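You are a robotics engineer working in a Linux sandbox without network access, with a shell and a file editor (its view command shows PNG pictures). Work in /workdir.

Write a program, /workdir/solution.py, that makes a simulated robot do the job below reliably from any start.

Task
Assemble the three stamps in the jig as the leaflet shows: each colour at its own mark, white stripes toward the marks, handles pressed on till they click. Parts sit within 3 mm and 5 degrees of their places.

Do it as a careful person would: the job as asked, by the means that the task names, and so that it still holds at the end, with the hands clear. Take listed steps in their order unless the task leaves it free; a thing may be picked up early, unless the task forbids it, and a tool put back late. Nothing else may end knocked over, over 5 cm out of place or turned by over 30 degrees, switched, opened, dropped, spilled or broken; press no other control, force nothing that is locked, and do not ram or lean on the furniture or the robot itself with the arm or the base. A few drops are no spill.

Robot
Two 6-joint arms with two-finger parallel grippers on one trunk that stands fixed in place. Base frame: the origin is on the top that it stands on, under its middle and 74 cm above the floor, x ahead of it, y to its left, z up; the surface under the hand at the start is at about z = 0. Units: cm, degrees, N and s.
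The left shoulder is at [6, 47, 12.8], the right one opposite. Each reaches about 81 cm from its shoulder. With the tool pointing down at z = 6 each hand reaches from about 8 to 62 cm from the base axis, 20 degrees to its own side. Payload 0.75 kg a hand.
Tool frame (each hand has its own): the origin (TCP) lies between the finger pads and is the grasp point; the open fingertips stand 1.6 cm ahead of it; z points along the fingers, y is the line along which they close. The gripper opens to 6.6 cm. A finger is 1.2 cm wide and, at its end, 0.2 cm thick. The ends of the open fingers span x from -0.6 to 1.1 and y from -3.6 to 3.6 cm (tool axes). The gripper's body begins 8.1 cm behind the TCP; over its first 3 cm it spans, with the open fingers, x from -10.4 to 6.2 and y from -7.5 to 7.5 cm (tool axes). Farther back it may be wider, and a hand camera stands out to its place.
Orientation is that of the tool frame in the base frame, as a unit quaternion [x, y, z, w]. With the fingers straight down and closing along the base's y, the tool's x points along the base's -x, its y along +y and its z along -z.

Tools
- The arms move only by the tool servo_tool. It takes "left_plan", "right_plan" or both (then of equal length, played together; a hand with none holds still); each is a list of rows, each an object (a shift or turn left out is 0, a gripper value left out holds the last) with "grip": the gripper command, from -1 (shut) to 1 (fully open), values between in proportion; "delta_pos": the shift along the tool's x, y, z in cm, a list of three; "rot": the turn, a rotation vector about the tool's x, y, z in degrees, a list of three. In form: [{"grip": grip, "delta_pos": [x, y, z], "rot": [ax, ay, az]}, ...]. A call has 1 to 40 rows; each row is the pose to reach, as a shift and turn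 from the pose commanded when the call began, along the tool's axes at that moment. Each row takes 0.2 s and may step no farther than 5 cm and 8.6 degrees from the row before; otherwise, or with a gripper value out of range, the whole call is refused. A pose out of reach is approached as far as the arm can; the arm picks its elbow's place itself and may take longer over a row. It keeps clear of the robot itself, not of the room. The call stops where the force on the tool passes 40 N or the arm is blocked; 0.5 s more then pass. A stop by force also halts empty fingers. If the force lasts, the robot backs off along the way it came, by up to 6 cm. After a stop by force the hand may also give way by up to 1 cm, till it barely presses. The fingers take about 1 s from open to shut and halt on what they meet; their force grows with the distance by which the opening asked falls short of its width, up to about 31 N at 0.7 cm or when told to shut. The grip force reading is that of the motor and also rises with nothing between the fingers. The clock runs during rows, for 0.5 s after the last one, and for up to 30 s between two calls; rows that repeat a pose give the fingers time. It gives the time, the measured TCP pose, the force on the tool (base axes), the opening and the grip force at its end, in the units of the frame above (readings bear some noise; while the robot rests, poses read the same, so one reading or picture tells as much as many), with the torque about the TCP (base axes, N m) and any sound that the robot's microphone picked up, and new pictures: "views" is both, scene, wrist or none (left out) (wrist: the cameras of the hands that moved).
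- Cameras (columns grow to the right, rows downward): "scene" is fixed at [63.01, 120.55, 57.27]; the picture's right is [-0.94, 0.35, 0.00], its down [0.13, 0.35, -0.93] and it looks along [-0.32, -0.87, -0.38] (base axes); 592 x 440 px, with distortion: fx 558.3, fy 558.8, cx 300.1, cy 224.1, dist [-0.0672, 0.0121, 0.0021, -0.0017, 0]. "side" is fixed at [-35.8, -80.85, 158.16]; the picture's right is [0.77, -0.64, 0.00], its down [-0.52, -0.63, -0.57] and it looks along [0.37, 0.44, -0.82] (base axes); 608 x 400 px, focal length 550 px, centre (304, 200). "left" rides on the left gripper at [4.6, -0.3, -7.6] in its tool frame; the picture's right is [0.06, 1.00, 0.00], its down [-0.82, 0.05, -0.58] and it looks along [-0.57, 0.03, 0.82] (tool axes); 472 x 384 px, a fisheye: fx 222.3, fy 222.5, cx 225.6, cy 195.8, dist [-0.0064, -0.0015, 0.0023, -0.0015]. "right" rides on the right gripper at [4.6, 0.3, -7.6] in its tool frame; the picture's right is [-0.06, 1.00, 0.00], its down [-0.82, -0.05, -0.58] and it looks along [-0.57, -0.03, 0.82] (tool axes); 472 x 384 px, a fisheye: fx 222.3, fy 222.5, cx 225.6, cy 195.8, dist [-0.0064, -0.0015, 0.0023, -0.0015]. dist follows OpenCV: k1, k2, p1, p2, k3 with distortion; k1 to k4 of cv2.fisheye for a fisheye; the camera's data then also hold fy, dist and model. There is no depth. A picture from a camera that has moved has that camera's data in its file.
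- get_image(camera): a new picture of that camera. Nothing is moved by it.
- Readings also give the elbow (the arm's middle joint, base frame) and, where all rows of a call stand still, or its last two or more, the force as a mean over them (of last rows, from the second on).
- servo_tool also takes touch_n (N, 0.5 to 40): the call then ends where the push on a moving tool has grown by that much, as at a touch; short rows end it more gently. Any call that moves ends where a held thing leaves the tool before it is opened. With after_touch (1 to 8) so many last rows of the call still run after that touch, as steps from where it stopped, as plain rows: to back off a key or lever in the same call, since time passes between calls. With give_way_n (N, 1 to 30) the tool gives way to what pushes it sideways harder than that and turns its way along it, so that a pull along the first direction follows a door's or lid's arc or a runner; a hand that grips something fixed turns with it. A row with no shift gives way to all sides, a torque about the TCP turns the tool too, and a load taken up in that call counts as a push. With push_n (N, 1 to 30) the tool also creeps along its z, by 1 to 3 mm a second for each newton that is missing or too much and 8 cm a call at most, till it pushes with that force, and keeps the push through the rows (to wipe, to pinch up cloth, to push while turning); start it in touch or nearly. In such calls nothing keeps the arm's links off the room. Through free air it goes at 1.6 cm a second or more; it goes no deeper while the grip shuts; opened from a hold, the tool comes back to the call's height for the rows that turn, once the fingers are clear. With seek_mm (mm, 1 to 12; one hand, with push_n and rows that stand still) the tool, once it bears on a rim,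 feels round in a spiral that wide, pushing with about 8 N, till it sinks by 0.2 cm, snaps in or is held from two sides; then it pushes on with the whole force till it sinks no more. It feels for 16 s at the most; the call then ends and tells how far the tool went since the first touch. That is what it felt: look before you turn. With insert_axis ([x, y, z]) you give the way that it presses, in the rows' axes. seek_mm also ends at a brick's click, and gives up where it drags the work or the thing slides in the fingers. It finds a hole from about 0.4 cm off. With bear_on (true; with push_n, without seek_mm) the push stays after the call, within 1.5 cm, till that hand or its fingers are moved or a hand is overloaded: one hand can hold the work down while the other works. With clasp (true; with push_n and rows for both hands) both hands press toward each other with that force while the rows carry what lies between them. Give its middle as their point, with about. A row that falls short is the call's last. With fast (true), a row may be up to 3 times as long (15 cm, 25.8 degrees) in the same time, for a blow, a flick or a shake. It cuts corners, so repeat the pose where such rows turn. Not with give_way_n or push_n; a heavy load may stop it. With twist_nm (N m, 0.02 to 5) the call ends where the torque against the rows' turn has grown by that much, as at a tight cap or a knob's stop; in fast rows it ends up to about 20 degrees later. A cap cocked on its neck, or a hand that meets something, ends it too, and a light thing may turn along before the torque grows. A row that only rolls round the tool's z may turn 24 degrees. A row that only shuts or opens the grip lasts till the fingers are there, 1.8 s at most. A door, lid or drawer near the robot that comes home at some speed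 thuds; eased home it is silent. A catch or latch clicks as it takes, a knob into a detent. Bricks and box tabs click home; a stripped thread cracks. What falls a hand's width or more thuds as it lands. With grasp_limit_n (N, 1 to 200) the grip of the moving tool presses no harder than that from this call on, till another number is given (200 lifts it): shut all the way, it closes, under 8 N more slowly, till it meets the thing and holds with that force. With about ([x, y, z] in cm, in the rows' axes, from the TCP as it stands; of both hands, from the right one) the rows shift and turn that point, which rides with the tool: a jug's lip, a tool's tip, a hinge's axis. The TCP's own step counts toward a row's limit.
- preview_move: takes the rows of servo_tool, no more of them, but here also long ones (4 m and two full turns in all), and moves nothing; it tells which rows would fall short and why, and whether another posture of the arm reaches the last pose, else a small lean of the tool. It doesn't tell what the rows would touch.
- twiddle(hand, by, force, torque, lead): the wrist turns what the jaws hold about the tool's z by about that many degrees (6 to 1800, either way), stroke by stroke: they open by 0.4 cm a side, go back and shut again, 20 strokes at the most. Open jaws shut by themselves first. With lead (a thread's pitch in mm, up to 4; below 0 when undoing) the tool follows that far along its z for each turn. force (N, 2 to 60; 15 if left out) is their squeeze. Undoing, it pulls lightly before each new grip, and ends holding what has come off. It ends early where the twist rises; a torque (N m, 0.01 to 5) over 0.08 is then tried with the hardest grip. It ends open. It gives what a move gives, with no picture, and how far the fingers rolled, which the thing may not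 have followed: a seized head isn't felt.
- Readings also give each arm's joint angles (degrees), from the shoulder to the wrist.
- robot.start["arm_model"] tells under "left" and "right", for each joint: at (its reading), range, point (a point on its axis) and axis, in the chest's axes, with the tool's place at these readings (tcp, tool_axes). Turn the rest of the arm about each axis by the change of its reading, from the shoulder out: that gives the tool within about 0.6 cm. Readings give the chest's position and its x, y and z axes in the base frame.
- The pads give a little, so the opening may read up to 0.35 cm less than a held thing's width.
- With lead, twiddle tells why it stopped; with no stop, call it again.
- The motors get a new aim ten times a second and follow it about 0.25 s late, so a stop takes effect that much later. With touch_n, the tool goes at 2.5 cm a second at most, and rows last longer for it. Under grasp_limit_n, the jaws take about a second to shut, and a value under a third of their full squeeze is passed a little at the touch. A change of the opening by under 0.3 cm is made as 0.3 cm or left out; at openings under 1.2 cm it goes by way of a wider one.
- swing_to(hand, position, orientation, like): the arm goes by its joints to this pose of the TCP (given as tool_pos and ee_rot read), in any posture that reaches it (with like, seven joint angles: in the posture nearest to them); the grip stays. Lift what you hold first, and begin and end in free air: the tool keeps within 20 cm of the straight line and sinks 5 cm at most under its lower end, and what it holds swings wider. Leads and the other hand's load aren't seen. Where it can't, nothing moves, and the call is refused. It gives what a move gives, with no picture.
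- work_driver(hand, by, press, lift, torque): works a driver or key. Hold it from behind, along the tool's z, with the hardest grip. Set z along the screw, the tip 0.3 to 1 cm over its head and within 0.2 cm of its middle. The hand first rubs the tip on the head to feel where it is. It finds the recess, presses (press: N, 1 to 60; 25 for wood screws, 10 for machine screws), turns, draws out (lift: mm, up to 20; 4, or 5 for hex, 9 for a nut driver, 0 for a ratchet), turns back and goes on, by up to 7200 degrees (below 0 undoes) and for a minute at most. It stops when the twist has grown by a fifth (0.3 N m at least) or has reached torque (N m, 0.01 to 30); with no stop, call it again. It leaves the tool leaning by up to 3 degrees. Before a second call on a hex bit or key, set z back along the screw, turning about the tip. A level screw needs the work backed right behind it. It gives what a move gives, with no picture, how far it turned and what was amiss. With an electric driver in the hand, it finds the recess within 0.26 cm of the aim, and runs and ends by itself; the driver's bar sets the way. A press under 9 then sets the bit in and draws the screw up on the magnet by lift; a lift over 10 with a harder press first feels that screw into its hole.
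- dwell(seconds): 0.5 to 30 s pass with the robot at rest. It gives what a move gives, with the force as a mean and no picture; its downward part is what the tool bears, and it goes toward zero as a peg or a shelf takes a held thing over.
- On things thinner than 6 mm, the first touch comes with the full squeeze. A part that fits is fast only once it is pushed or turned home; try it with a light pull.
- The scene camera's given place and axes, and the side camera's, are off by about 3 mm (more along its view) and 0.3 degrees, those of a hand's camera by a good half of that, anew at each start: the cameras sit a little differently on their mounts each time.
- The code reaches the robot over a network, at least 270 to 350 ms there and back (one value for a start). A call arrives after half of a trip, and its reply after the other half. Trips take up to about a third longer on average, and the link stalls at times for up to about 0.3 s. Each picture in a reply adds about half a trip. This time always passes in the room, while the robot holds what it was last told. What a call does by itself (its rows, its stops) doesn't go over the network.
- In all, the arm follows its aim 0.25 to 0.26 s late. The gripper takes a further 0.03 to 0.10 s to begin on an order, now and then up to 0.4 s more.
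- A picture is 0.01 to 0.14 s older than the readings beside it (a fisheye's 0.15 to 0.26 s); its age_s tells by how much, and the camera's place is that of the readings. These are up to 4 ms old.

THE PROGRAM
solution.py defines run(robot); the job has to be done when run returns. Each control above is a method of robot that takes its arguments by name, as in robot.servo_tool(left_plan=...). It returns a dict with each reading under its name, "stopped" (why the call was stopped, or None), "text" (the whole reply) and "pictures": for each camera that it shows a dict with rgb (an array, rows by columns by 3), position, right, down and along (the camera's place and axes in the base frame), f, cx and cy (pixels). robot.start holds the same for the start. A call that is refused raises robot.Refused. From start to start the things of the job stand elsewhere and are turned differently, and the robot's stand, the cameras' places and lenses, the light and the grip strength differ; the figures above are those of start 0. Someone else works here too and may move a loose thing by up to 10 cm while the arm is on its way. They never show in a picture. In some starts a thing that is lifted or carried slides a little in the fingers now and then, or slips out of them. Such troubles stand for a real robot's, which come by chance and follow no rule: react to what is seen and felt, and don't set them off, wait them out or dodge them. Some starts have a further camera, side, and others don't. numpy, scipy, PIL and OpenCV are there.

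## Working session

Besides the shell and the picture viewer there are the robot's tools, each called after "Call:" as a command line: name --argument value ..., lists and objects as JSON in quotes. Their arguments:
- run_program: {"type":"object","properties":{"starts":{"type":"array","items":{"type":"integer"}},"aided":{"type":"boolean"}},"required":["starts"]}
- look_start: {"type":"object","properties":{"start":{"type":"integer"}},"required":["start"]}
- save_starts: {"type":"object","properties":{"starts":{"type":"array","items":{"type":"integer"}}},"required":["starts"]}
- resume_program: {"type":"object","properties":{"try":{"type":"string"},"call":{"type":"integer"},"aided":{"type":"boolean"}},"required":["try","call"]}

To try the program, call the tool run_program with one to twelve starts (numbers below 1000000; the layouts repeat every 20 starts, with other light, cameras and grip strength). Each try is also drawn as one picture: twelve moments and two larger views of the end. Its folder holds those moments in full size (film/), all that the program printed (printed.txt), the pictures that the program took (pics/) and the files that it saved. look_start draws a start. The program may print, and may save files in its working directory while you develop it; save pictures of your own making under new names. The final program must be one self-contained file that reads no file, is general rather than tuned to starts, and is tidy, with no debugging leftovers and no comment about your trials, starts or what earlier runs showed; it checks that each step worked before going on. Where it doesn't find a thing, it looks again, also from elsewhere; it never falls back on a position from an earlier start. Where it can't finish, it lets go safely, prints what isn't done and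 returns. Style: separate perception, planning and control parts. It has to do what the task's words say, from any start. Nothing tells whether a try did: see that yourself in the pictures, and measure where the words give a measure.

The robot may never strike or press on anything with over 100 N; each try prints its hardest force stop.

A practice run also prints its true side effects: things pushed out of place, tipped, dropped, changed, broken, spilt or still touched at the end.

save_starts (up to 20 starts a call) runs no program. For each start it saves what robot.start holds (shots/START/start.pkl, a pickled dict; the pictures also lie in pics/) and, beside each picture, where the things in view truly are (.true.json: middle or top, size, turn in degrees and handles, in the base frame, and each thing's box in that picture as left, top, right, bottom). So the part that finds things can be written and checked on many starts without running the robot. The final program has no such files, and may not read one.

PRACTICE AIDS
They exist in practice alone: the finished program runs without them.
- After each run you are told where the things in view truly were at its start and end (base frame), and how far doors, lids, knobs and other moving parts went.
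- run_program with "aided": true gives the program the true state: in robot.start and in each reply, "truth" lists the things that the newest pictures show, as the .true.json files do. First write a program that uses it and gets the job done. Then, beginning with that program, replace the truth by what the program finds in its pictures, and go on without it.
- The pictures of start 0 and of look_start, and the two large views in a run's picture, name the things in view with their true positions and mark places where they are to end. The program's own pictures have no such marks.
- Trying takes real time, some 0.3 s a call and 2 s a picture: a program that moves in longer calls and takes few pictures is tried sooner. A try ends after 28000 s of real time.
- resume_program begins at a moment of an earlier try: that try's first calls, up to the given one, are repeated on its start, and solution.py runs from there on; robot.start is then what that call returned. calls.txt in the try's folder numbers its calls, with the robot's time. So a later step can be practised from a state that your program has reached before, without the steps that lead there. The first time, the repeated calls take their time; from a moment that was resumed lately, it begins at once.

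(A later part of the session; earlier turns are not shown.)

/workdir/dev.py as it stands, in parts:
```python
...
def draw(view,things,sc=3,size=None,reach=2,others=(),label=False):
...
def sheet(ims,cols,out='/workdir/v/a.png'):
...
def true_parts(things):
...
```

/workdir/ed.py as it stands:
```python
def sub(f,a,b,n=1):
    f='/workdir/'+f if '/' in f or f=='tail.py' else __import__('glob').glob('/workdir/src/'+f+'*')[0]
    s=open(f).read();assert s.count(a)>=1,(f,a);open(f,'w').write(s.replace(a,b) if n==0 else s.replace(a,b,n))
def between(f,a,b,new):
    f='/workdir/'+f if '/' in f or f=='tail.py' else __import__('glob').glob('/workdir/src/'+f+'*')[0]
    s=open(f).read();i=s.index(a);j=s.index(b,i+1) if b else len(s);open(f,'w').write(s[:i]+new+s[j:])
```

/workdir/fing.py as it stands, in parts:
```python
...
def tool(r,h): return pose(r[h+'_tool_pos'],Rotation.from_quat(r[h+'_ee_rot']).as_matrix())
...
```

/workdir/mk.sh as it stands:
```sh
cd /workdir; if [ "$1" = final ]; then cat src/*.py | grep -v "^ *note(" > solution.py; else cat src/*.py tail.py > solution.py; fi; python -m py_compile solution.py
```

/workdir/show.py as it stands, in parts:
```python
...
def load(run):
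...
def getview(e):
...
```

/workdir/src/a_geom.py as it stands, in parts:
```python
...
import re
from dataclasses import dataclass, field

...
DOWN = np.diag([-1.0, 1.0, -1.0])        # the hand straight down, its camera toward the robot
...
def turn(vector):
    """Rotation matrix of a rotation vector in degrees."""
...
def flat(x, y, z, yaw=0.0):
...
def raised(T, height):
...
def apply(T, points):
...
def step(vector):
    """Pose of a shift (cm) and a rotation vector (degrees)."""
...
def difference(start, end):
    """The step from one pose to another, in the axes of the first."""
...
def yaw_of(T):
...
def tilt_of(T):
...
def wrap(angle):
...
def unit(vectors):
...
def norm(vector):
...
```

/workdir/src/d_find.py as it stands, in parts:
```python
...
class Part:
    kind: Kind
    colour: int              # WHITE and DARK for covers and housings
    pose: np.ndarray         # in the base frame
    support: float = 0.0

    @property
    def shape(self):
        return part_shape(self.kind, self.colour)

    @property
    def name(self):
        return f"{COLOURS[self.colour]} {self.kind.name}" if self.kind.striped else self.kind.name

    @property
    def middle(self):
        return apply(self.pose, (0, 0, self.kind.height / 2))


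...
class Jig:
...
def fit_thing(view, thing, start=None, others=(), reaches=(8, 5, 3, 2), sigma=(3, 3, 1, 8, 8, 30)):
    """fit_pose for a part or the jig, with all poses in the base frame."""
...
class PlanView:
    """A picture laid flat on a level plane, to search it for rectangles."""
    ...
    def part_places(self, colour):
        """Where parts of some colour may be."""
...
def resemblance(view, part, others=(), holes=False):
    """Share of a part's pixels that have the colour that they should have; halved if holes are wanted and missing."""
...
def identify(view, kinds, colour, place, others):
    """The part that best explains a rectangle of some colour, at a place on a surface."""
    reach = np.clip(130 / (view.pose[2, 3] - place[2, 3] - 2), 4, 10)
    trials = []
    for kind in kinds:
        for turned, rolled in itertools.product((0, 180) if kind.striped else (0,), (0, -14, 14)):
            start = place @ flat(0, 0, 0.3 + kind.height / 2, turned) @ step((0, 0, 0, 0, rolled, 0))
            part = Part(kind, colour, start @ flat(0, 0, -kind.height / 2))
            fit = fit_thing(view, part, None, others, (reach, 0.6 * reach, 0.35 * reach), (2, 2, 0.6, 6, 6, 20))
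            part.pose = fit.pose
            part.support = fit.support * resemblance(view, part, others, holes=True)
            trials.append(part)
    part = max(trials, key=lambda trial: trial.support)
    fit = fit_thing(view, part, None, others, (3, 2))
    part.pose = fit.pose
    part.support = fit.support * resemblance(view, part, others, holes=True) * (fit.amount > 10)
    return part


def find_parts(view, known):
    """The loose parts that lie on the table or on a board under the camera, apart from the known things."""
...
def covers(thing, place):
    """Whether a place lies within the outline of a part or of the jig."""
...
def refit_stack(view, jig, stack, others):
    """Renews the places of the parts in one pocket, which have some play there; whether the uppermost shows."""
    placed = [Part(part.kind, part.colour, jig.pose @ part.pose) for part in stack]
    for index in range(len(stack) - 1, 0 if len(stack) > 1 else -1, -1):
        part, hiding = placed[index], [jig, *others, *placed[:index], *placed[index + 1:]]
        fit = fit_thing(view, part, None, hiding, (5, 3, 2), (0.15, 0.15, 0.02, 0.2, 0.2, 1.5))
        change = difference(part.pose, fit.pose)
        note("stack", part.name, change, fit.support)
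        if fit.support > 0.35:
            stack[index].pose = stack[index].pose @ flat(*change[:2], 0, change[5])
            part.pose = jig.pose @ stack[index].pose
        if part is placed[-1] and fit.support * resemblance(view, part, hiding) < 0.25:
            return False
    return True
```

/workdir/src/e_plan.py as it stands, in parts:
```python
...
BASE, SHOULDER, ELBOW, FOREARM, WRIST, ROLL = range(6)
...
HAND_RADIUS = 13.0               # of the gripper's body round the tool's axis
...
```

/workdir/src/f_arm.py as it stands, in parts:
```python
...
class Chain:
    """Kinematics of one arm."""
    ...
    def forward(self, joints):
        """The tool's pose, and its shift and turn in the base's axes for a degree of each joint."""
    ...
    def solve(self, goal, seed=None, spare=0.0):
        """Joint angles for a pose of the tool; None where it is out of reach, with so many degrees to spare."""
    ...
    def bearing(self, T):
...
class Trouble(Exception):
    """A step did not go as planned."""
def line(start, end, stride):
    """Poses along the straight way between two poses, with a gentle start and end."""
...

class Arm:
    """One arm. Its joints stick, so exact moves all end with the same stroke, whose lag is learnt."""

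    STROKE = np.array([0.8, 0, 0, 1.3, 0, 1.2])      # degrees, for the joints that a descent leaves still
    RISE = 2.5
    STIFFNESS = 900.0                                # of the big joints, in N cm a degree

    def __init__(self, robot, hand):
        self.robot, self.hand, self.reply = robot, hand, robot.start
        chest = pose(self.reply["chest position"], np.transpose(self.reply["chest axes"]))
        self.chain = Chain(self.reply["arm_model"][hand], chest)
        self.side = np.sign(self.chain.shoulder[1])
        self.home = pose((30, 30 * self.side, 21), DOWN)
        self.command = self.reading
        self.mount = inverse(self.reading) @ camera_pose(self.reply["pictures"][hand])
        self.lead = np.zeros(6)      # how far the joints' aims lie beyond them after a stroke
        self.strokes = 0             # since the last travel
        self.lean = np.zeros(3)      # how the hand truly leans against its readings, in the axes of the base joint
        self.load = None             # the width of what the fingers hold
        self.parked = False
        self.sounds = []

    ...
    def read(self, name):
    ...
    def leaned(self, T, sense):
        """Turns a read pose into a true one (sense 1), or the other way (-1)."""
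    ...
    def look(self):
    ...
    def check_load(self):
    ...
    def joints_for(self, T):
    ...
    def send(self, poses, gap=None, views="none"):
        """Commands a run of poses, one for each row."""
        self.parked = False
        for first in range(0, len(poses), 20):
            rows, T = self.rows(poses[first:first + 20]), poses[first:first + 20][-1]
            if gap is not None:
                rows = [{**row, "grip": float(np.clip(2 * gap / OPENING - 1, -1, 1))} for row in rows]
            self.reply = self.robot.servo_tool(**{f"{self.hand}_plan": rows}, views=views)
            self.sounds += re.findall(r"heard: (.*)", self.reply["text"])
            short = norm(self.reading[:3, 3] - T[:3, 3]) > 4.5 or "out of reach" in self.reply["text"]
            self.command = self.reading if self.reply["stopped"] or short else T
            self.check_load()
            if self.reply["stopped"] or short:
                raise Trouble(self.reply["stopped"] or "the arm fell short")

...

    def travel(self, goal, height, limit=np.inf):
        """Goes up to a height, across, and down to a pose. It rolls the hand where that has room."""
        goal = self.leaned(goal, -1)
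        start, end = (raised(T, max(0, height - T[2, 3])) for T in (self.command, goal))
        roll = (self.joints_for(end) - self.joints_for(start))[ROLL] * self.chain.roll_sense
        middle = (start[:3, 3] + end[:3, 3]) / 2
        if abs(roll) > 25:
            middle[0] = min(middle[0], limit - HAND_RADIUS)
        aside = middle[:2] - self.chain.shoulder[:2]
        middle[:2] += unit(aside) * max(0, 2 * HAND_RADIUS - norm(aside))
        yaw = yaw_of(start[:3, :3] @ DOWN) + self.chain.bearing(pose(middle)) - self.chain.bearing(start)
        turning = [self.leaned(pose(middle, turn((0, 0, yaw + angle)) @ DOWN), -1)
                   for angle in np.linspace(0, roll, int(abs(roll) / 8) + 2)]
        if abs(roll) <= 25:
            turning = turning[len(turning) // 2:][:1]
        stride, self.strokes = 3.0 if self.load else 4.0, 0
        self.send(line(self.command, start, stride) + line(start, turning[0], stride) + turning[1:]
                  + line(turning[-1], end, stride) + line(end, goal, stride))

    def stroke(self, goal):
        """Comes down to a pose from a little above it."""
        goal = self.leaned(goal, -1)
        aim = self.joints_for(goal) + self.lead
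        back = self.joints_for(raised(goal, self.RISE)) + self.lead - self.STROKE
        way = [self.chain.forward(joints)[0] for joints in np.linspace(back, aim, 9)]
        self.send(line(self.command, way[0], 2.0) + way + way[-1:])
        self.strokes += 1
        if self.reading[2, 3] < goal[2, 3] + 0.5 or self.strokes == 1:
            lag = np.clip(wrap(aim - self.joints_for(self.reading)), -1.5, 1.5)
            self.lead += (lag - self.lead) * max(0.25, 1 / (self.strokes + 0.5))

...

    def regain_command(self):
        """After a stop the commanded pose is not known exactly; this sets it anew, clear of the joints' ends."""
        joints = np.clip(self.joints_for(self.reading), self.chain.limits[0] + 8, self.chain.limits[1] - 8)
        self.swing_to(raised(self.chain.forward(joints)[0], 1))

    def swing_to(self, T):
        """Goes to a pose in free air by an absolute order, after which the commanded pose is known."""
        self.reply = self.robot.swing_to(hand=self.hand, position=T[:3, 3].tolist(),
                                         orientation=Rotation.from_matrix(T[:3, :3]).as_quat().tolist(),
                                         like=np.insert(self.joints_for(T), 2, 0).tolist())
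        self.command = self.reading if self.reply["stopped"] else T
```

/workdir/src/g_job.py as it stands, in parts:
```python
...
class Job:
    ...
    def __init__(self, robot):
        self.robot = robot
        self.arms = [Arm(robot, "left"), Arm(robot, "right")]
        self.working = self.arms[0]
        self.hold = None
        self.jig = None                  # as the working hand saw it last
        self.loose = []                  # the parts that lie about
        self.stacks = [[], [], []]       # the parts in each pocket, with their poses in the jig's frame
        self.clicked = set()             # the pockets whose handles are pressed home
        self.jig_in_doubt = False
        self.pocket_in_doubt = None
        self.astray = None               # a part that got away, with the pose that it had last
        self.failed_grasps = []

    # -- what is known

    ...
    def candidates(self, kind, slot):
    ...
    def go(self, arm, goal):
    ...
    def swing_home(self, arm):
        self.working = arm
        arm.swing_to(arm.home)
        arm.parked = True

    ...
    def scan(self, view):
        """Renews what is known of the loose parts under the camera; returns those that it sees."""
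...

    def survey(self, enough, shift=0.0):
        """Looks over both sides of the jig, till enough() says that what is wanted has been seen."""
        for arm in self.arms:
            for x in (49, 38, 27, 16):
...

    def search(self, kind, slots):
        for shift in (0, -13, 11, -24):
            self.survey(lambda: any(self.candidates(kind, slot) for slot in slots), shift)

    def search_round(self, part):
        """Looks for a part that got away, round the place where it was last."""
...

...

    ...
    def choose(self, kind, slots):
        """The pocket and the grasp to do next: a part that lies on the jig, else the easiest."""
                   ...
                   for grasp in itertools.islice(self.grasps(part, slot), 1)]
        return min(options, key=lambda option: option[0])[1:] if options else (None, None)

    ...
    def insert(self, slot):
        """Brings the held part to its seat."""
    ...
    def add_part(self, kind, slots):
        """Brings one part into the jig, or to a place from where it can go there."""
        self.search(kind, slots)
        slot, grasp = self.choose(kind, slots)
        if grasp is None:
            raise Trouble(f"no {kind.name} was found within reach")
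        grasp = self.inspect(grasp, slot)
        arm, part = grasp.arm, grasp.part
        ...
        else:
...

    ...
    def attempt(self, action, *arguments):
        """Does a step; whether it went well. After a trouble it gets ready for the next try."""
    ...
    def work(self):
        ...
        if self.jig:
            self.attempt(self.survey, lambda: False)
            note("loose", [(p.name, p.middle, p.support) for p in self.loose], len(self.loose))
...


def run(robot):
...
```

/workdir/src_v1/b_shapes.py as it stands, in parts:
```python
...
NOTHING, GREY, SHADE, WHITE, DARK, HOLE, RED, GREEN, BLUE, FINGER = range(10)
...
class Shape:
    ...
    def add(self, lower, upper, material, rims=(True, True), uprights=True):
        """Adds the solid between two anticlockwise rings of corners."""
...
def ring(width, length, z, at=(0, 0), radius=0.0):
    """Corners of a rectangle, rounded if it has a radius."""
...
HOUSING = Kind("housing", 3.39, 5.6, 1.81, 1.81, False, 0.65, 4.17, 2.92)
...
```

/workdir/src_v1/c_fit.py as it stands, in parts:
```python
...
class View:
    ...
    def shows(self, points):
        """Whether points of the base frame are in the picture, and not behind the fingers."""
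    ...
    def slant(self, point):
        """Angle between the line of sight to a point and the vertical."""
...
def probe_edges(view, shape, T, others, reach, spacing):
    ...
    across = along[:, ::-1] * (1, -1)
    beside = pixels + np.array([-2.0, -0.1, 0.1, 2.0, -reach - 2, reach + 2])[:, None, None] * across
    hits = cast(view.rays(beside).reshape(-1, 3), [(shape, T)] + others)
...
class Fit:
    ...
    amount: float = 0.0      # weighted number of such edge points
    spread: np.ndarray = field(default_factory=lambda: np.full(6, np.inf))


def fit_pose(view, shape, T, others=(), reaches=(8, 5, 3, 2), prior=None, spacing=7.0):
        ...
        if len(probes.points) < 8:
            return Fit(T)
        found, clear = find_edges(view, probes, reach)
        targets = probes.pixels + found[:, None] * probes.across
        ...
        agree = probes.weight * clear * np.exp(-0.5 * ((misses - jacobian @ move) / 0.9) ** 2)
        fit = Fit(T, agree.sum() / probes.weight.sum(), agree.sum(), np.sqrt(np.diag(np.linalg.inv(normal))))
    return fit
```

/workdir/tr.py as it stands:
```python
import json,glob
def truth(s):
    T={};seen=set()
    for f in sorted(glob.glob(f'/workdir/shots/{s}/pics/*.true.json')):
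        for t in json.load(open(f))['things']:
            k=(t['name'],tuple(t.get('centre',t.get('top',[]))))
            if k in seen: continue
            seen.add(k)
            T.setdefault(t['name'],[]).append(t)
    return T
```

View /workdir/v/a.png

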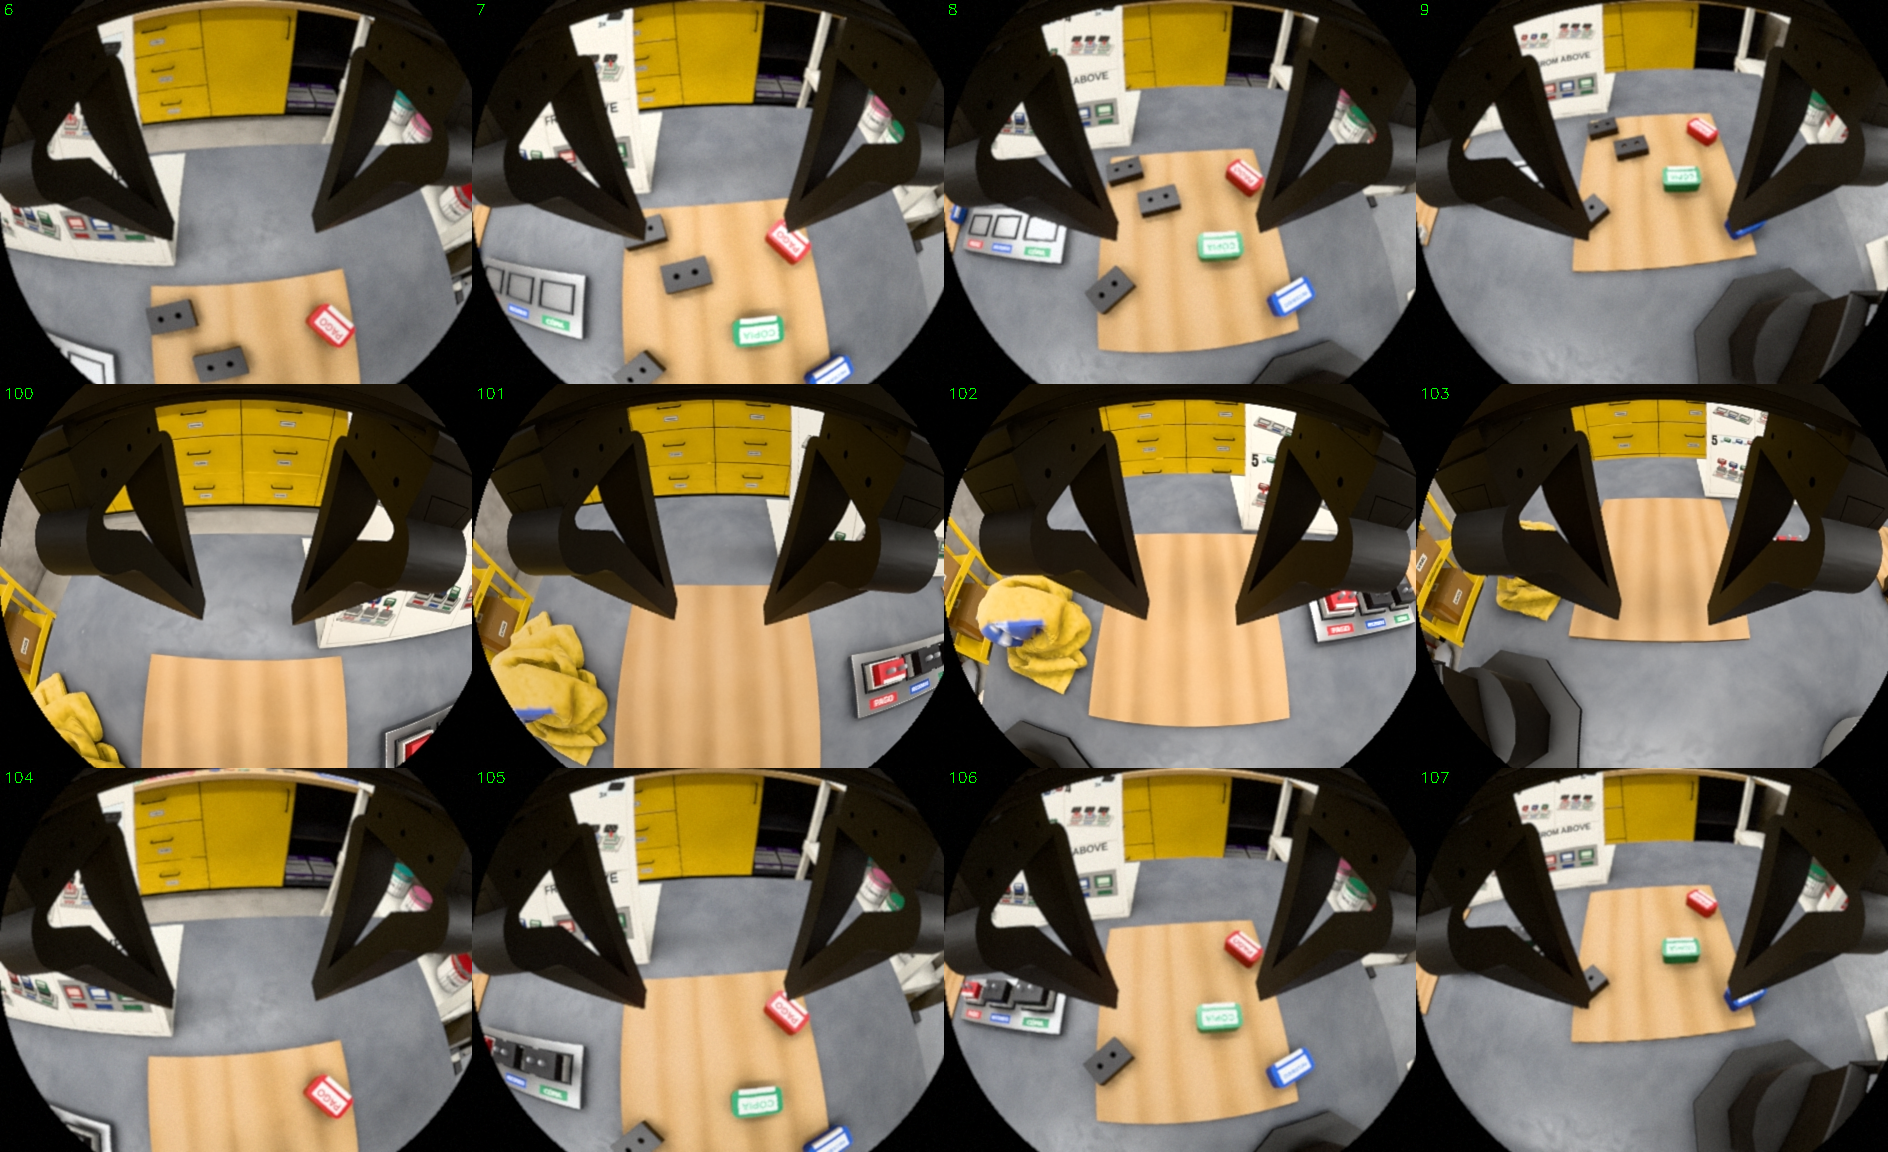

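```bash
cd /workdir; cat > t1.py <<'E'
exec(open('/workdir/show.py').read().split("if __name__")[0])
L=load('020_start139')
for i in (8,106):
    v=getview(L[i]);plan=PlanView(v,1.8)
    for x,y,yaw in plan.part_places(DARK):
        p=identify(v,(HOUSING,),DARK,flat(x,y,0,yaw),[])
        f=fit_thing(v,p,None,[],(3,2))
        print(i,x,y,yaw,p.middle,yaw_of(p.pose),tilt_of(p.pose),p.support,f.support,resemblance(v,p),resemblance(v,p,holes=True))
    print([(p.name,p.middle,p.support) for p in find_parts(v,[])])
E
python t1.py
```

```text
8 38.55583025548068 -30.29974621127112 90 [ 38.2  -30.61   1.25] 94.13706772352559 12.903131377755003 0.0 0.23115991030575872 0.522680412371134 0.522680412371134
8 26.55583025548068 -23.04974621127112 40 [ 26.46 -23.21   1.16] 42.753892583013986 12.251239912445032 0.0 0.9652395216595877 0.9404958677685951 0.9404958677685951
8 44.30583025548068 -24.54974621127112 90 [ 44.05 -24.94   1.16] 102.96940344386678 7.7397755077883055 0.0 0.37951046219574985 0.5040462427745664 0.5040462427745664
8 34.55583025548068 -15.04974621127112 0 [ 34.7  -13.23   1.27] 3.4612169692782078 13.261524364535987 0.0 0.46464184928510827 0.2423841059602649 0.12119205298013246
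8 30.05583025548068 -15.54974621127112 60 [ 29.74 -15.72   1.19] 44.750278581591544 1.0161555829836 0.0 0.16460874978498624 0.8203125 0.8203125
8 43.80583025548068 -24.04974621127112 10 [ 44.87 -23.64   1.1 ] 17.27336281205932 2.212267410808176 0.7285766455646848 0.9457498151486763 0.7693251533742331 0.7693251533742331
8 13.055830255480679 -47.54974621127112 0 [ 12.07 -47.99   1.25] 13.353775810242848 0.5102259301705078 0.0 0.2577200743465913 1.0 0.5
8 40.30583025548068 -40.79974621127112 130 [ 40.73 -40.3    0.91] 126.06698030575045 1.9665360389687432 0.0 0.3392311133500905 0.0 0.0
8 37.80583025548068 -29.54974621127112 20 [ 37.75 -29.61   1.14] 14.278518611860278 15.577756978798982 0.0 0.5761934552836233 0.5348837209302325 0.26744186046511625
[('red handle', array([ 42.04, -42.19,   1.94]), np.float64(0.6914511390037424)), ('green handle', array([ 31.72, -37.1 ,   1.53]), np.float64(0.7113994192326579)), ('blue handle', array([ 23.77, -45.45,   1.53]), np.float64(0.8217130551448173)), ('housing', array([ 44.87, -23.64,   1.1 ]), np.float64(0.7285766455646848))]
106 26.131247393658132 -22.806914626983605 40 [ 26.12 -23.     1.17] 42.614670649373444 12.211603230354367 0.0 0.969662876248097 0.9389438943894389 0.9389438943894389
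106 34.38124739365813 -10.806914626983605 50 [ 34.28 -11.07   1.04] 46.85018215884384 16.19363138671203 0.0 0.37584166633321203 0.9422382671480144 0.9422382671480144
106 40.13124739365813 -42.806914626983605 0 [ 40.57 -43.17   1.27] 13.40144485834276 15.83310672721504 0.0 0.2299792687158802 0.09361069836552749 0.046805349182763745
106 24.131247393658132 -43.056914626983605 0 [ 23.48 -44.     1.38] 17.449350373744668 13.424455533853306 0.0 0.20001336784192722 0.1126984126984127 0.05634920634920635
106 43.13124739365813 -40.306914626983605 90 [ 45.06 -40.12   1.39] 61.25648092460873 14.052027119952026 0.0 0.1569804916319824 0.08643815201192251 0.043219076005961254
106 34.13124739365813 -11.556914626983605 150 [ 34.58 -10.63   1.26] 166.41295829725004 17.70349941553498 0.0 0.5085789471027252 0.9986910994764397 0.4993455497382199
106 39.38124739365813 -41.306914626983605 150 [ 39.47 -40.19   1.29] 129.47227653661915 1.2740561824358487 0.0 0.3128525518091111 0.0 0.0
106 25.631247393658132 -23.306914626983605 50 [ 26.1  -23.07   1.32] 43.17162103854568 11.950090850833607 0.0 0.9716887293944444 0.935 0.935
106 13.131247393658132 -49.056914626983605 30 [ 13.49 -48.7    1.21] 46.707566406174934 1.2102972731614274 0.0 0.37607021582665806 1.0 1.0
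[('red handle', array([ 41.7 , -42.04,   1.56]), np.float64(0.6832719783932396)), ('green handle', array([ 31.32, -36.89,   1.48]), np.float64(0.7113084273170399)), ('blue handle', array([ 23.4 , -45.27,   1.43]), np.float64(0.8149988849627039))]
```

```bash
cd /workdir; cat > t1.py <<'E'
exec(open('/workdir/show.py').read().split("if __name__")[0])
L=load('020_start139')
v=getview(L[8])
ims=[]
for x,y,yaw in ((26.5,-23,40),(43.8,-24,10),(38.55,-30.3,90),(38.55,-30.3,10)):
    p=identify(v,(HOUSING,),DARK,flat(x,y,0,yaw),[])
    f=fit_thing(v,p,None,[],(3,2))
    print(p.middle,f.support,f.amount,tilt_of(p.pose))
    ims.append(draw(v,[p],6,size=(70,70)))
sheet(ims,4)
print([t for t in L[8]['truth'] if 'hous' in t['name']])
E
python t1.py; cat t_det.py
```

```text
[ 26.46 -23.22   1.16] 0.9654270197471193 9.654270197471194 12.23860091326807
[ 44.87 -23.64   1.1 ] 0.9456839670537558 16.36542431270793 2.2163059909136944
[ 38.19 -30.56   1.24] 0.23112090036700225 2.999896581635355 12.584411260667133
[ 39.03 -29.33   1.21] 0.947788375963039 19.519803520133454 2.4975757801193126
[{'name': 'stamp housing', 'centre': [26.4, -23.6, 1.5], 'size': [5.6, 3.4, 1.8], 'yaw': -47.0, 'tilt': 0, 'foot_top_z': [0.6, 2.4]}, {'name': 'stamp housing', 'centre': [44.5, -24.1, 1.5], 'size': [5.6, 3.4, 1.8], 'yaw': 106.0, 'tilt': 0, 'foot_top_z': [0.6, 2.4]}, {'name': 'stamp housing', 'centre': [38.8, -29.7, 1.5], 'size': [5.6, 3.4, 1.8], 'yaw': -77.0, 'tilt': 0, 'foot_top_z': [0.6, 2.4]}]
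exec(open('dev.py').read())
from tr import truth
ims=[];good={};bad=[]
for s in map(int,sys.argv[1:]):
    old=s<20
    L=pickle.load(open(glob.glob(f'runs/00[578]_start{s}/log.pkl')[0],'rb'));TP=true_parts([t for l in truth(s%20).values() for t in l]);seen={}
    jig=Jig((GREEN,BLUE,RED),flat(*truth(s%20)['stamp jig'][0]['centre'][:2],0))
    for i,r in enumerate(L):
        if not r.get('pictures') or (old and i>5 and not r.get('thing')): continue
        v=mkview(r);t=time.time();o=[]
        if i%8==0 and not old:
            jig=find_jig(v);continue
        ps=find_parts(v,[jig]);show=False
        for p in ps:
            d=min([(norm(p.pose[:2,3]-q.pose[:2,3]),j) for j,q in enumerate(TP) if q.colour==p.colour and q.kind is p.kind]+[(99,0)]);q=TP[d[1]]
            dy=wrap(yaw_of(p.pose)-yaw_of(q.pose));dy=dy if p.kind.striped else wrap(2*dy)/2
            e=p.middle-v.pose[:3,3];ang=np.degrees(np.arctan2(norm(e[:2]),-e[2]))
            if d[0]<3.5 and abs(dy)<10:
                good.setdefault(p.kind.name,[]).append(p.support)
                if not r.get('thing'): seen[d[1]]=max(seen.get(d[1],0),p.support)
            else: bad.append('%d/%d %s %.2f a%.0f'%(s,i,p.kind.name[:3],p.support,ang)+(' y%.0f'%dy if d[0]<3.5 else ''));show=p.support>.55
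        if r.get('thing'):
            q=true_parts([r['thing']])[0]
            if not any(norm(p.pose[:2,3]-q.pose[:2,3])<2 and p.kind is q.kind and p.support>.6 for p in ps): print('close miss',s,i,q.name,[round(p.support,2) for p in ps]);show=True
        if show: ims.append(draw(v,ps,1,label=True)[130:])
    print(s,'weak',[(q.name,round(seen.get(j,0),2)) for j,q in enumerate(TP) if seen.get(j,0)<.7])
print(bad)
for k,l in good.items(): print(k,len(l),np.percentile(l,[0,5,25,50]))
sheet(ims[:20],4)
```

View /workdir/v/a.png

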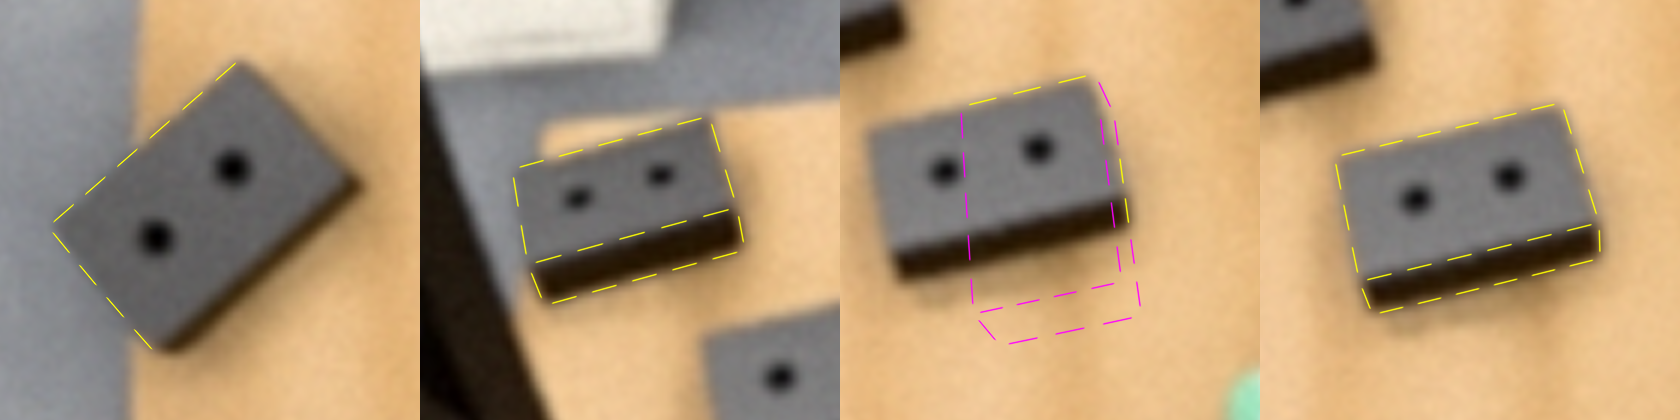

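```bash
cd /workdir; nproc; cat > t_det2.py <<'E'
exec(open('/workdir/show.py').read().split("if __name__")[0])
from multiprocessing import Pool
def one(run):
    L=pickle.load(open(run,'rb'));out=[];name=run.split('/')[-2][-3:]
    jt=[t for e in L for t in e['truth'] or [] if t['name']=='stamp jig'][0]
    jig=Jig((GREEN,BLUE,RED),flat(*jt['centre'][:2],0))
    for i,e in enumerate(L):
        if i<2 or 'parts' in e or 'jig' in e or not e['truth']: continue
        v=getview(e);TP=true_parts(e['truth'])
        built=[q for q in TP if covers(jig,q.middle)];loose=[q for q in TP if q not in built]
        ps=[p for p in find_parts(v,[jig]+built) if p.support>.45 and not covers(jig,p.middle)];hit=set()
        for p in ps:
            d=min([(norm(p.middle[:2]-q.middle[:2]),j) for j,q in enumerate(loose) if q.colour==p.colour and q.kind is p.kind]+[(99,0)])
            ok=d[0]<3
            if ok:
                dy=wrap(yaw_of(p.pose)-yaw_of(loose[d[1]].pose));dy=dy if p.kind.striped else wrap(2*dy)/2;ok=abs(dy)<12
            if ok: hit.add(d[1]);out.append(('hit',name,i,p.kind.name,p.support,v.slant(p.middle),abs(tilt_of(p.pose)-loose[d[1]].tilt),v.tool[2,3]))
            else: out.append(('false',name,i,p.kind.name,p.support,v.slant(p.middle),d[0],v.tool[2,3],p.middle))
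        for j,q in enumerate(loose):
            if j not in hit and v.slant(q.middle)<30 and v.shows(apply(q.pose,ring(4,6,1))).all(): out.append(('miss',name,i,q.kind.name,0,v.slant(q.middle),q.tilt,v.tool[2,3]))
    return out
if __name__=='__main__':
    t=time.time()
    R=sum(Pool(int(os.environ.get('J',4))).map(one,sorted(sum([glob.glob(f'/workdir/runs/{a}*/log.pkl') for a in sys.argv[1:]],[]))),[])
    for k in ('dust cover','die holder','housing','handle'):
        for hi in (1,0):
            h=[r for r in R if r[0]=='hit' and r[3]==k and (r[7]>15)==hi and r[5]<30]
            print(k,'high' if hi else 'low',len(h),'support',np.percentile([r[4] for r in h],[0,5,50]),'tilterr',np.percentile([r[6] for r in h],[50,95,100]))
    for w in('miss','false'): print(w,['%s/%d %s %.2f a%.0f d%.0f z%.0f'%(r[1],r[2],r[3][:3],*r[4:8])+(str(np.round(r[8]).astype(int)) if w=='false' else '') for r in R if r[0]==w])
    print(time.time()-t)
E
OMP_NUM_THREADS=1 OPENBLAS_NUM_THREADS=1 python t_det2.py 020; grep -h "out of reach" runs/0*/notes.txt | cut -c1-250 | awk 'NR%7==1' | head
```

```text
2
dust cover high 35 support [0.68 0.72 0.81] tilterr [ 3.17 12.02 12.16]
dust cover low 41 support [0.87 0.87 0.91] tilterr [1.93 4.18 6.38]
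die holder high 44 support [0.75 0.82 0.88] tilterr [1.02 2.91 7.46]
die holder low 47 support [0.64 0.83 0.9 ] tilterr [0.78 2.13 2.77]
housing high 38 support [0.66 0.7  0.84] tilterr [ 1.68  7.84 11.39]
housing low 32 support [0.59 0.7  0.85] tilterr [1.1  2.74 6.3 ]
handle high 48 support [0.61 0.65 0.8 ] tilterr [ 2.16  9.62 11.95]
handle low 42 support [0.51 0.63 0.83] tilterr [1.06 2.22 5.08]
miss ['129/6 hou 0.00 a13 d0 z20', '139/8 hou 0.00 a20 d0 z21', '139/106 hou 0.00 a20 d0 z21']
false ['121/123 hou 0.57 a40 d99 z11[ 19 -45   1]', '127/46 hou 0.65 a45 d37 z11[34 13  2]', '127/137 hou 0.52 a40 d99 z11[ 51 -24   2]', '128/83 die 0.56 a45 d99 z10[ 38 -26   2]', '129/9 han 0.72 a45 d1 z21[ 37 -40   2]', '129/19 dus 0.47 a42 d1 z10[47 19  1]', '129/32 hou 0.45 a35 d40 z11[57 11  2]', '129/118 die 0.51 a32 d99 z11[ 34 -32   2]', '129/147 hou 0.45 a32 d99 z11[28  5  1]', '137/8 die 0.74 a44 d69 z21[ 48 -38   2]', '139/59 hou 0.47 a31 d19 z11[27 -5  1]', '139/108 hou 0.54 a33 d47 z20[58 11  0]']
101.86604642868042
c232 p68 TEXT left hand out of reach, approached as far as the arm can: row 7 (row 7: the arm would meet the robot's body; short by 0.6 cm and 0.0 degrees)
c293 p75 TEXT left hand out of reach, approached as far as the arm can: row 2 (row 2: the arm would meet the robot's body; short by 0.9 cm and 5.0 degrees)
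c373 p103 TEXT right hand out of reach, approached as far as the arm can: row 13 (row 13: joint 6 at its end (1 is at the shoulder); short by 0.5 cm and 8.0 degrees)
c427 p103 TEXT right hand out of reach, approached as far as the arm can: row 1 (row 1: joint 5, 6 at its end (1 is at the shoulder); short by 0.9 cm and 0.0 degrees)
c441 p103 TEXT right hand out of reach, approached as far as the arm can: row 1 (row 1: joint 5, 6 at its end (1 is at the shoulder); short by 0.9 cm and 0.0 degrees)
c455 p103 TEXT right hand out of reach, approached as far as the arm can: row 1 (row 1: joint 5, 6 at its end (1 is at the shoulder); short by 0.8 cm and 0.0 degrees)
c469 p103 TEXT right hand out of reach, approached as far as the arm can: row 1 (row 1: joint 5, 6 at its end (1 is at the shoulder); short by 0.9 cm and 0.0 degrees)
c483 p103 TEXT right hand out of reach, approached as far as the arm can: row 1 (row 1: joint 5, 6 at its end (1 is at the shoulder); short by 0.8 cm and 0.0 degrees)
c497 p103 TEXT right hand out of reach, approached as far as the arm can: row 1 (row 1: joint 5, 6 at its end (1 is at the shoulder); short by 0.9 cm and 0.0 degrees)
c511 p103 TEXT right hand out of reach, approached as far as the arm can: row 1 (row 1: joint 5, 6 at its end (1 is at the shoulder); short by 0.8 cm and 0.0 degrees)
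```

```bash
cd /workdir; python show.py 020_start134 2 2 132 138
```

```text
(no output)
```

View /workdir/v/a.png

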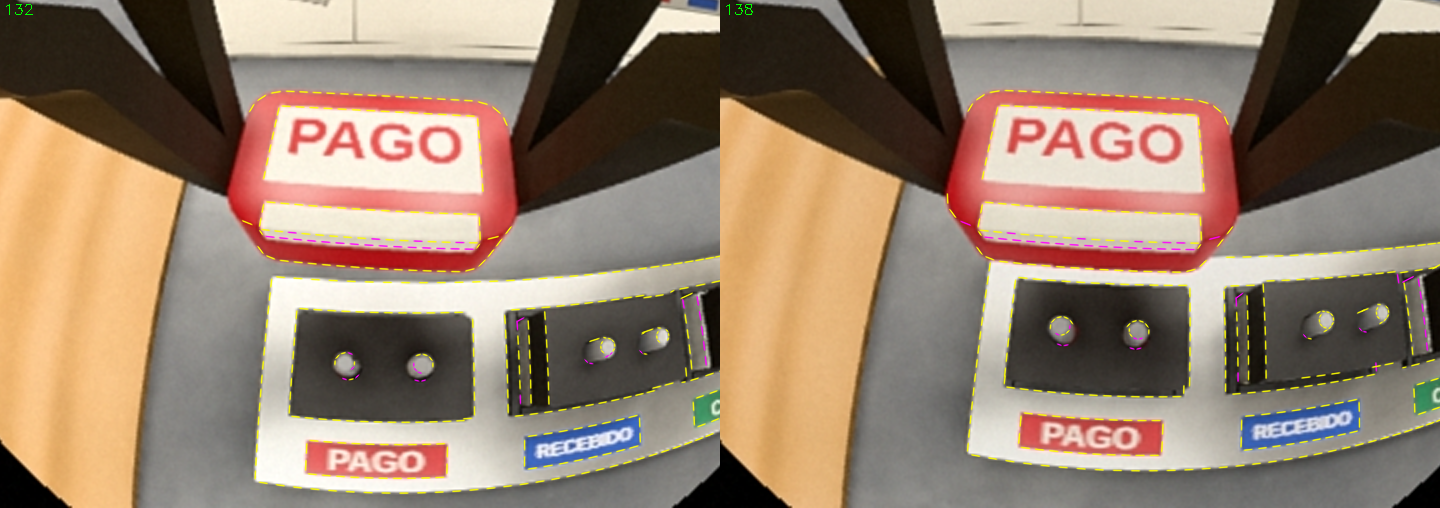

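```bash
cd /workdir; grep -n "spread\|field" src/*.py; cat > e1.py <<'E'
from ed import *
sub('c',"[-2.0, -0.1, 0.1, 2.0,","[-2.0, -0.03, 0.03, 2.0,")
sub('c',"""    spread: np.ndarray = field(default_factory=lambda: np.full(6, np.inf))
""","""    blind: bool = True       # whether too few of the edges can show to tell anything
""")
sub('c',"""            return Fit(T)
        found""","""            continue
        found""")
sub('c',"agree.sum(), np.sqrt(np.diag(np.linalg.inv(normal))))","agree.sum(), False)")
sub('a',"from dataclasses import dataclass, field","from dataclasses import dataclass")
sub('d',"* (fit.amount > 10)","* min(1, fit.amount / 13)")
sub('d',"if part is placed[-1] and fit.support * resemblance(view, part, hiding) < 0.25:","if part is placed[-1] and not fit.blind and fit.support * resemblance(view, part, hiding) < 0.25:")
# control
sub('f','''class Arm:
''','''def in_steps(start, poses):
    """Adds poses in between wherever a step is longer than a row may be."""
    result = []
    for before, after in zip([start, *poses], poses):
        change = difference(before, after)
        count = int(max(norm(change[:3]) / 4.8, norm(change[3:]) / 8.1)) + 1
        result += [before @ step(change * index / count) for index in range(1, count + 1)]
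    return result


class Arm:
''')
sub('f',"""        self.parked = False
        for first in""","""        self.parked, poses = False, in_steps(self.command, poses)
        for first in""")
sub('f',"""            self.command = self.reading if self.reply["stopped"] or short else T
            self.check_load()
            if self.reply["stopped"] or short:
                raise""","""            halted = bool(self.reply["stopped"]) or short
            self.command, self.adrift = (self.reading, True) if halted else (T, self.adrift)
            self.check_load()
            if halted:
                raise""")
sub('f',"""        self.command = self.reading
        self.mount""","""        self.command = self.reading
        self.adrift = True           # whether the commanded pose is known only roughly
        self.mount""")
between('f',"    def regain_command","    def swing_to",'''    def regain_command(self):
        """Sets the commanded pose anew, clear of the joints' ends, if a stop has left it in doubt."""
        if self.adrift:
            joints = np.clip(self.joints, self.chain.limits[0] + 8, self.chain.limits[1] - 8)
            self.swing_to(self.chain.forward(joints)[0], joints)

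''')
between('f',"    def swing_to",None,'''    def swing_to(self, T, joints):
        """Goes to a pose in free air by an absolute order, after which the commanded pose is known."""
        self.reply = self.robot.swing_to(hand=self.hand, position=T[:3, 3].tolist(),
                                         orientation=Rotation.from_matrix(T[:3, :3]).as_quat().tolist(),
                                         like=np.insert(joints, 2, 0).tolist())
        self.adrift = bool(self.reply["stopped"])
        self.command = self.reading if self.adrift else T
''')
sub('f','''    @property
    def pose(self):
        return self.leaned(self.reading, 1)
''','''    @property
    def joints(self):
        return np.array(self.read("joint angles"))[Chain.JOINTS]

    @property
    def pose(self):
        return self.leaned(self.reading, 1)
''')
sub('g',"arm.swing_to(arm.home)","arm.swing_to(arm.home, arm.joints_for(arm.home))")
between('f',"    def travel(self","    def stroke(",'''    def sweep(self, start, end, stride):
        """The straight way between two poses, on which the hand turns along with the arm's base."""
        def swung(T, sense):
            return pose(T[:3, 3], turn((0, 0, sense * self.chain.bearing(T))) @ T[:3, :3])

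        return [swung(T, 1) for T in line(swung(start, -1), swung(end, -1), stride)]

    def travel(self, goal, height, limit=np.inf):
        """Goes up to a height, across, and down to a pose. It rolls the hand where that has room."""
        goal = self.leaned(goal, -1)
        start, end = (raised(T, max(0, height - T[2, 3])) for T in (self.command, goal))
        roll = (self.joints_for(end) - self.joints_for(start))[ROLL] * self.chain.roll_sense
        middle = (start[:3, 3] + end[:3, 3]) / 2
        if abs(roll) > 25:
            middle[0] = min(middle[0], limit - HAND_RADIUS)
        aside = middle[:2] - self.chain.shoulder[:2]
        middle[:2] += unit(aside) * max(0, 2 * HAND_RADIUS - norm(aside))
        yaw = yaw_of(start[:3, :3] @ DOWN) + self.chain.bearing(pose(middle)) - self.chain.bearing(start)
        turning = [self.leaned(pose(middle, turn((0, 0, yaw + angle)) @ DOWN), -1)
                   for angle in np.linspace(0, roll, int(abs(roll) / 8) + 2)]
        if abs(roll) <= 25:
            turning = turning[len(turning) // 2:][:1]
        stride, self.strokes = 3.0 if self.load else 4.0, 0
        self.send(line(self.command, start, stride) + self.sweep(start, turning[0], stride) + turning[1:]
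                  + self.sweep(turning[-1], end, stride) + line(end, goal, stride))

''')
# search
sub('g','''        for shift in (0, -13, 11, -24):
            self.survey(lambda: any(self.candidates(kind, slot) for slot in slots), shift)
''','''        """Looks about till a part of some kind is known that can be taken; returns its pocket and grasp."""
        for shift in (0, -13, 11, -24):
            self.survey(lambda: self.choose(kind, slots) is not None, shift)
            choice = self.choose(kind, slots)
            if choice:
                return choice
        raise Trouble(f"no {kind.name} was found within reach")
''')
sub('g',"if options else (None, None)","if options else None")
sub('g','''        self.search(kind, slots)
        slot, grasp = self.choose(kind, slots)
        if grasp is None:
            raise Trouble(f"no {kind.name} was found within reach")
''','''        slot, grasp = self.search(kind, slots)
''')
E
python e1.py; sh mk.sh; python - <<'E'
import pickle,glob
r=pickle.load(open(glob.glob('/workdir/shots/*/start.pkl')[0],'rb'));print([k for k in r])
E
OMP_NUM_THREADS=1 OPENBLAS_NUM_THREADS=1 J=2 python t_det2.py 020
```

```text
src/a_geom.py:5:from dataclasses import dataclass, field
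src/c_fit.py:187:    spread: np.ndarray = field(default_factory=lambda: np.full(6, np.inf))
['stopped', 'text', 't', 'left_tool_pos', 'left_ee_rot', 'left_ft_force', 'left_ft_torque', 'left_finger_gap', 'left_grip_force', 'left_joint angles', 'left_elbow', 'right_tool_pos', 'right_ee_rot', 'right_ft_force', 'right_ft_torque', 'right_finger_gap', 'right_grip_force', 'right_joint angles', 'right_elbow', 'chest position', 'chest axes', 'pictures', 'arm_model']
dust cover high 39 support [0.48 0.52 0.81] tilterr [ 3.58 13.33 15.72]
dust cover low 41 support [0.87 0.88 0.91] tilterr [2.38 6.31 7.08]
die holder high 44 support [0.74 0.78 0.88] tilterr [1.01 2.48 5.04]
die holder low 47 support [0.77 0.83 0.89] tilterr [0.79 2.   2.23]
housing high 44 support [0.51 0.57 0.83] tilterr [ 1.38 10.6  17.41]
housing low 32 support [0.6  0.7  0.86] tilterr [1.16 2.53 3.81]
handle high 48 support [0.61 0.65 0.8 ] tilterr [ 1.87 10.42 11.99]
handle low 41 support [0.64 0.76 0.84] tilterr [0.85 2.77 5.07]
miss []
false ['121/123 hou 0.59 a40 d99 z11[ 18 -45   1]', '127/46 hou 0.69 a44 d37 z11[33 13  2]', '129/9 han 0.74 a45 d1 z21[ 37 -40   2]', '129/32 hou 0.48 a35 d40 z11[57 11  2]', '129/118 die 0.52 a32 d99 z11[ 34 -32   2]', '129/133 die 0.62 a32 d99 z11[ 37 -40   2]', '134/19 han 0.46 a38 d86 z11[29 37  1]', '137/8 die 0.58 a45 d69 z21[ 48 -38   2]', '137/116 hou 0.48 a43 d99 z11[ 18 -44   0]', '139/82 die 0.52 a27 d99 z11[ 31 -37   1]']
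93.93325281143188
```

```bash
cd /workdir; cat > e1.py <<'E'
from ed import *
between('g',"    def survey(self","    def search_round",'''    def lookouts(self, shifts):
        """Arms and poses from which they see the two sides of the jig, for each of some shifts away from it."""
        for shift, arm, x in itertools.product(shifts, self.arms, (49, 38, 27, 16)):
            place = pose((x - min(abs(shift), 8), self.jig.pose[1, 3] + arm.side * (30 + shift), 21), DOWN)
            if arm.chain.solve(place, spare=5) is not None:
                yield arm, place

    def look_from(self, arm, place):
        self.go(arm, place)
        self.scan(arm.look())

    def survey(self):
        for arm, place in self.lookouts([0]):
            self.look_from(arm, place)

    def search(self, kind, slots):
        """Looks about till it knows a part of some kind that can be taken; returns its pocket and grasp."""
        lookouts = self.searches.setdefault(kind, self.lookouts([-5, -18, 10, -28, 0, -12, 18]))
        while (choice := self.choose(kind, slots)) is None:
            lookout = next(lookouts, None)
            if lookout is None:
                raise Trouble(f"no {kind.name} was found within reach")
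            self.look_from(*lookout)
        return choice

''')
sub('g',"self.attempt(self.survey, lambda: False)","self.attempt(self.survey)")
sub('g',"""        self.failed_grasps = []
""","""        self.failed_grasps = []
        self.searches = {}               # for each kind of part, the lookouts that are left to try
""")
E
python e1.py; sh mk.sh; python - <<'E'
exec(open('/workdir/show.py').read().split("if __name__")[0])
L=load('020_start139')
ims=[cv2.resize(L[i]['image'][::-1,::-1,::-1][0:230,100:400],None,fx=3,fy=3,interpolation=cv2.INTER_CUBIC) for i in (0,)]
im=cv2.imread('/workdir/start0/pics/000_right.png')[::-1,::-1];ims.append(cv2.resize(im[0:230,100:400],None,fx=3,fy=3,interpolation=cv2.INTER_CUBIC))
sheet(ims,2)
E
```

```text
(no output)
```

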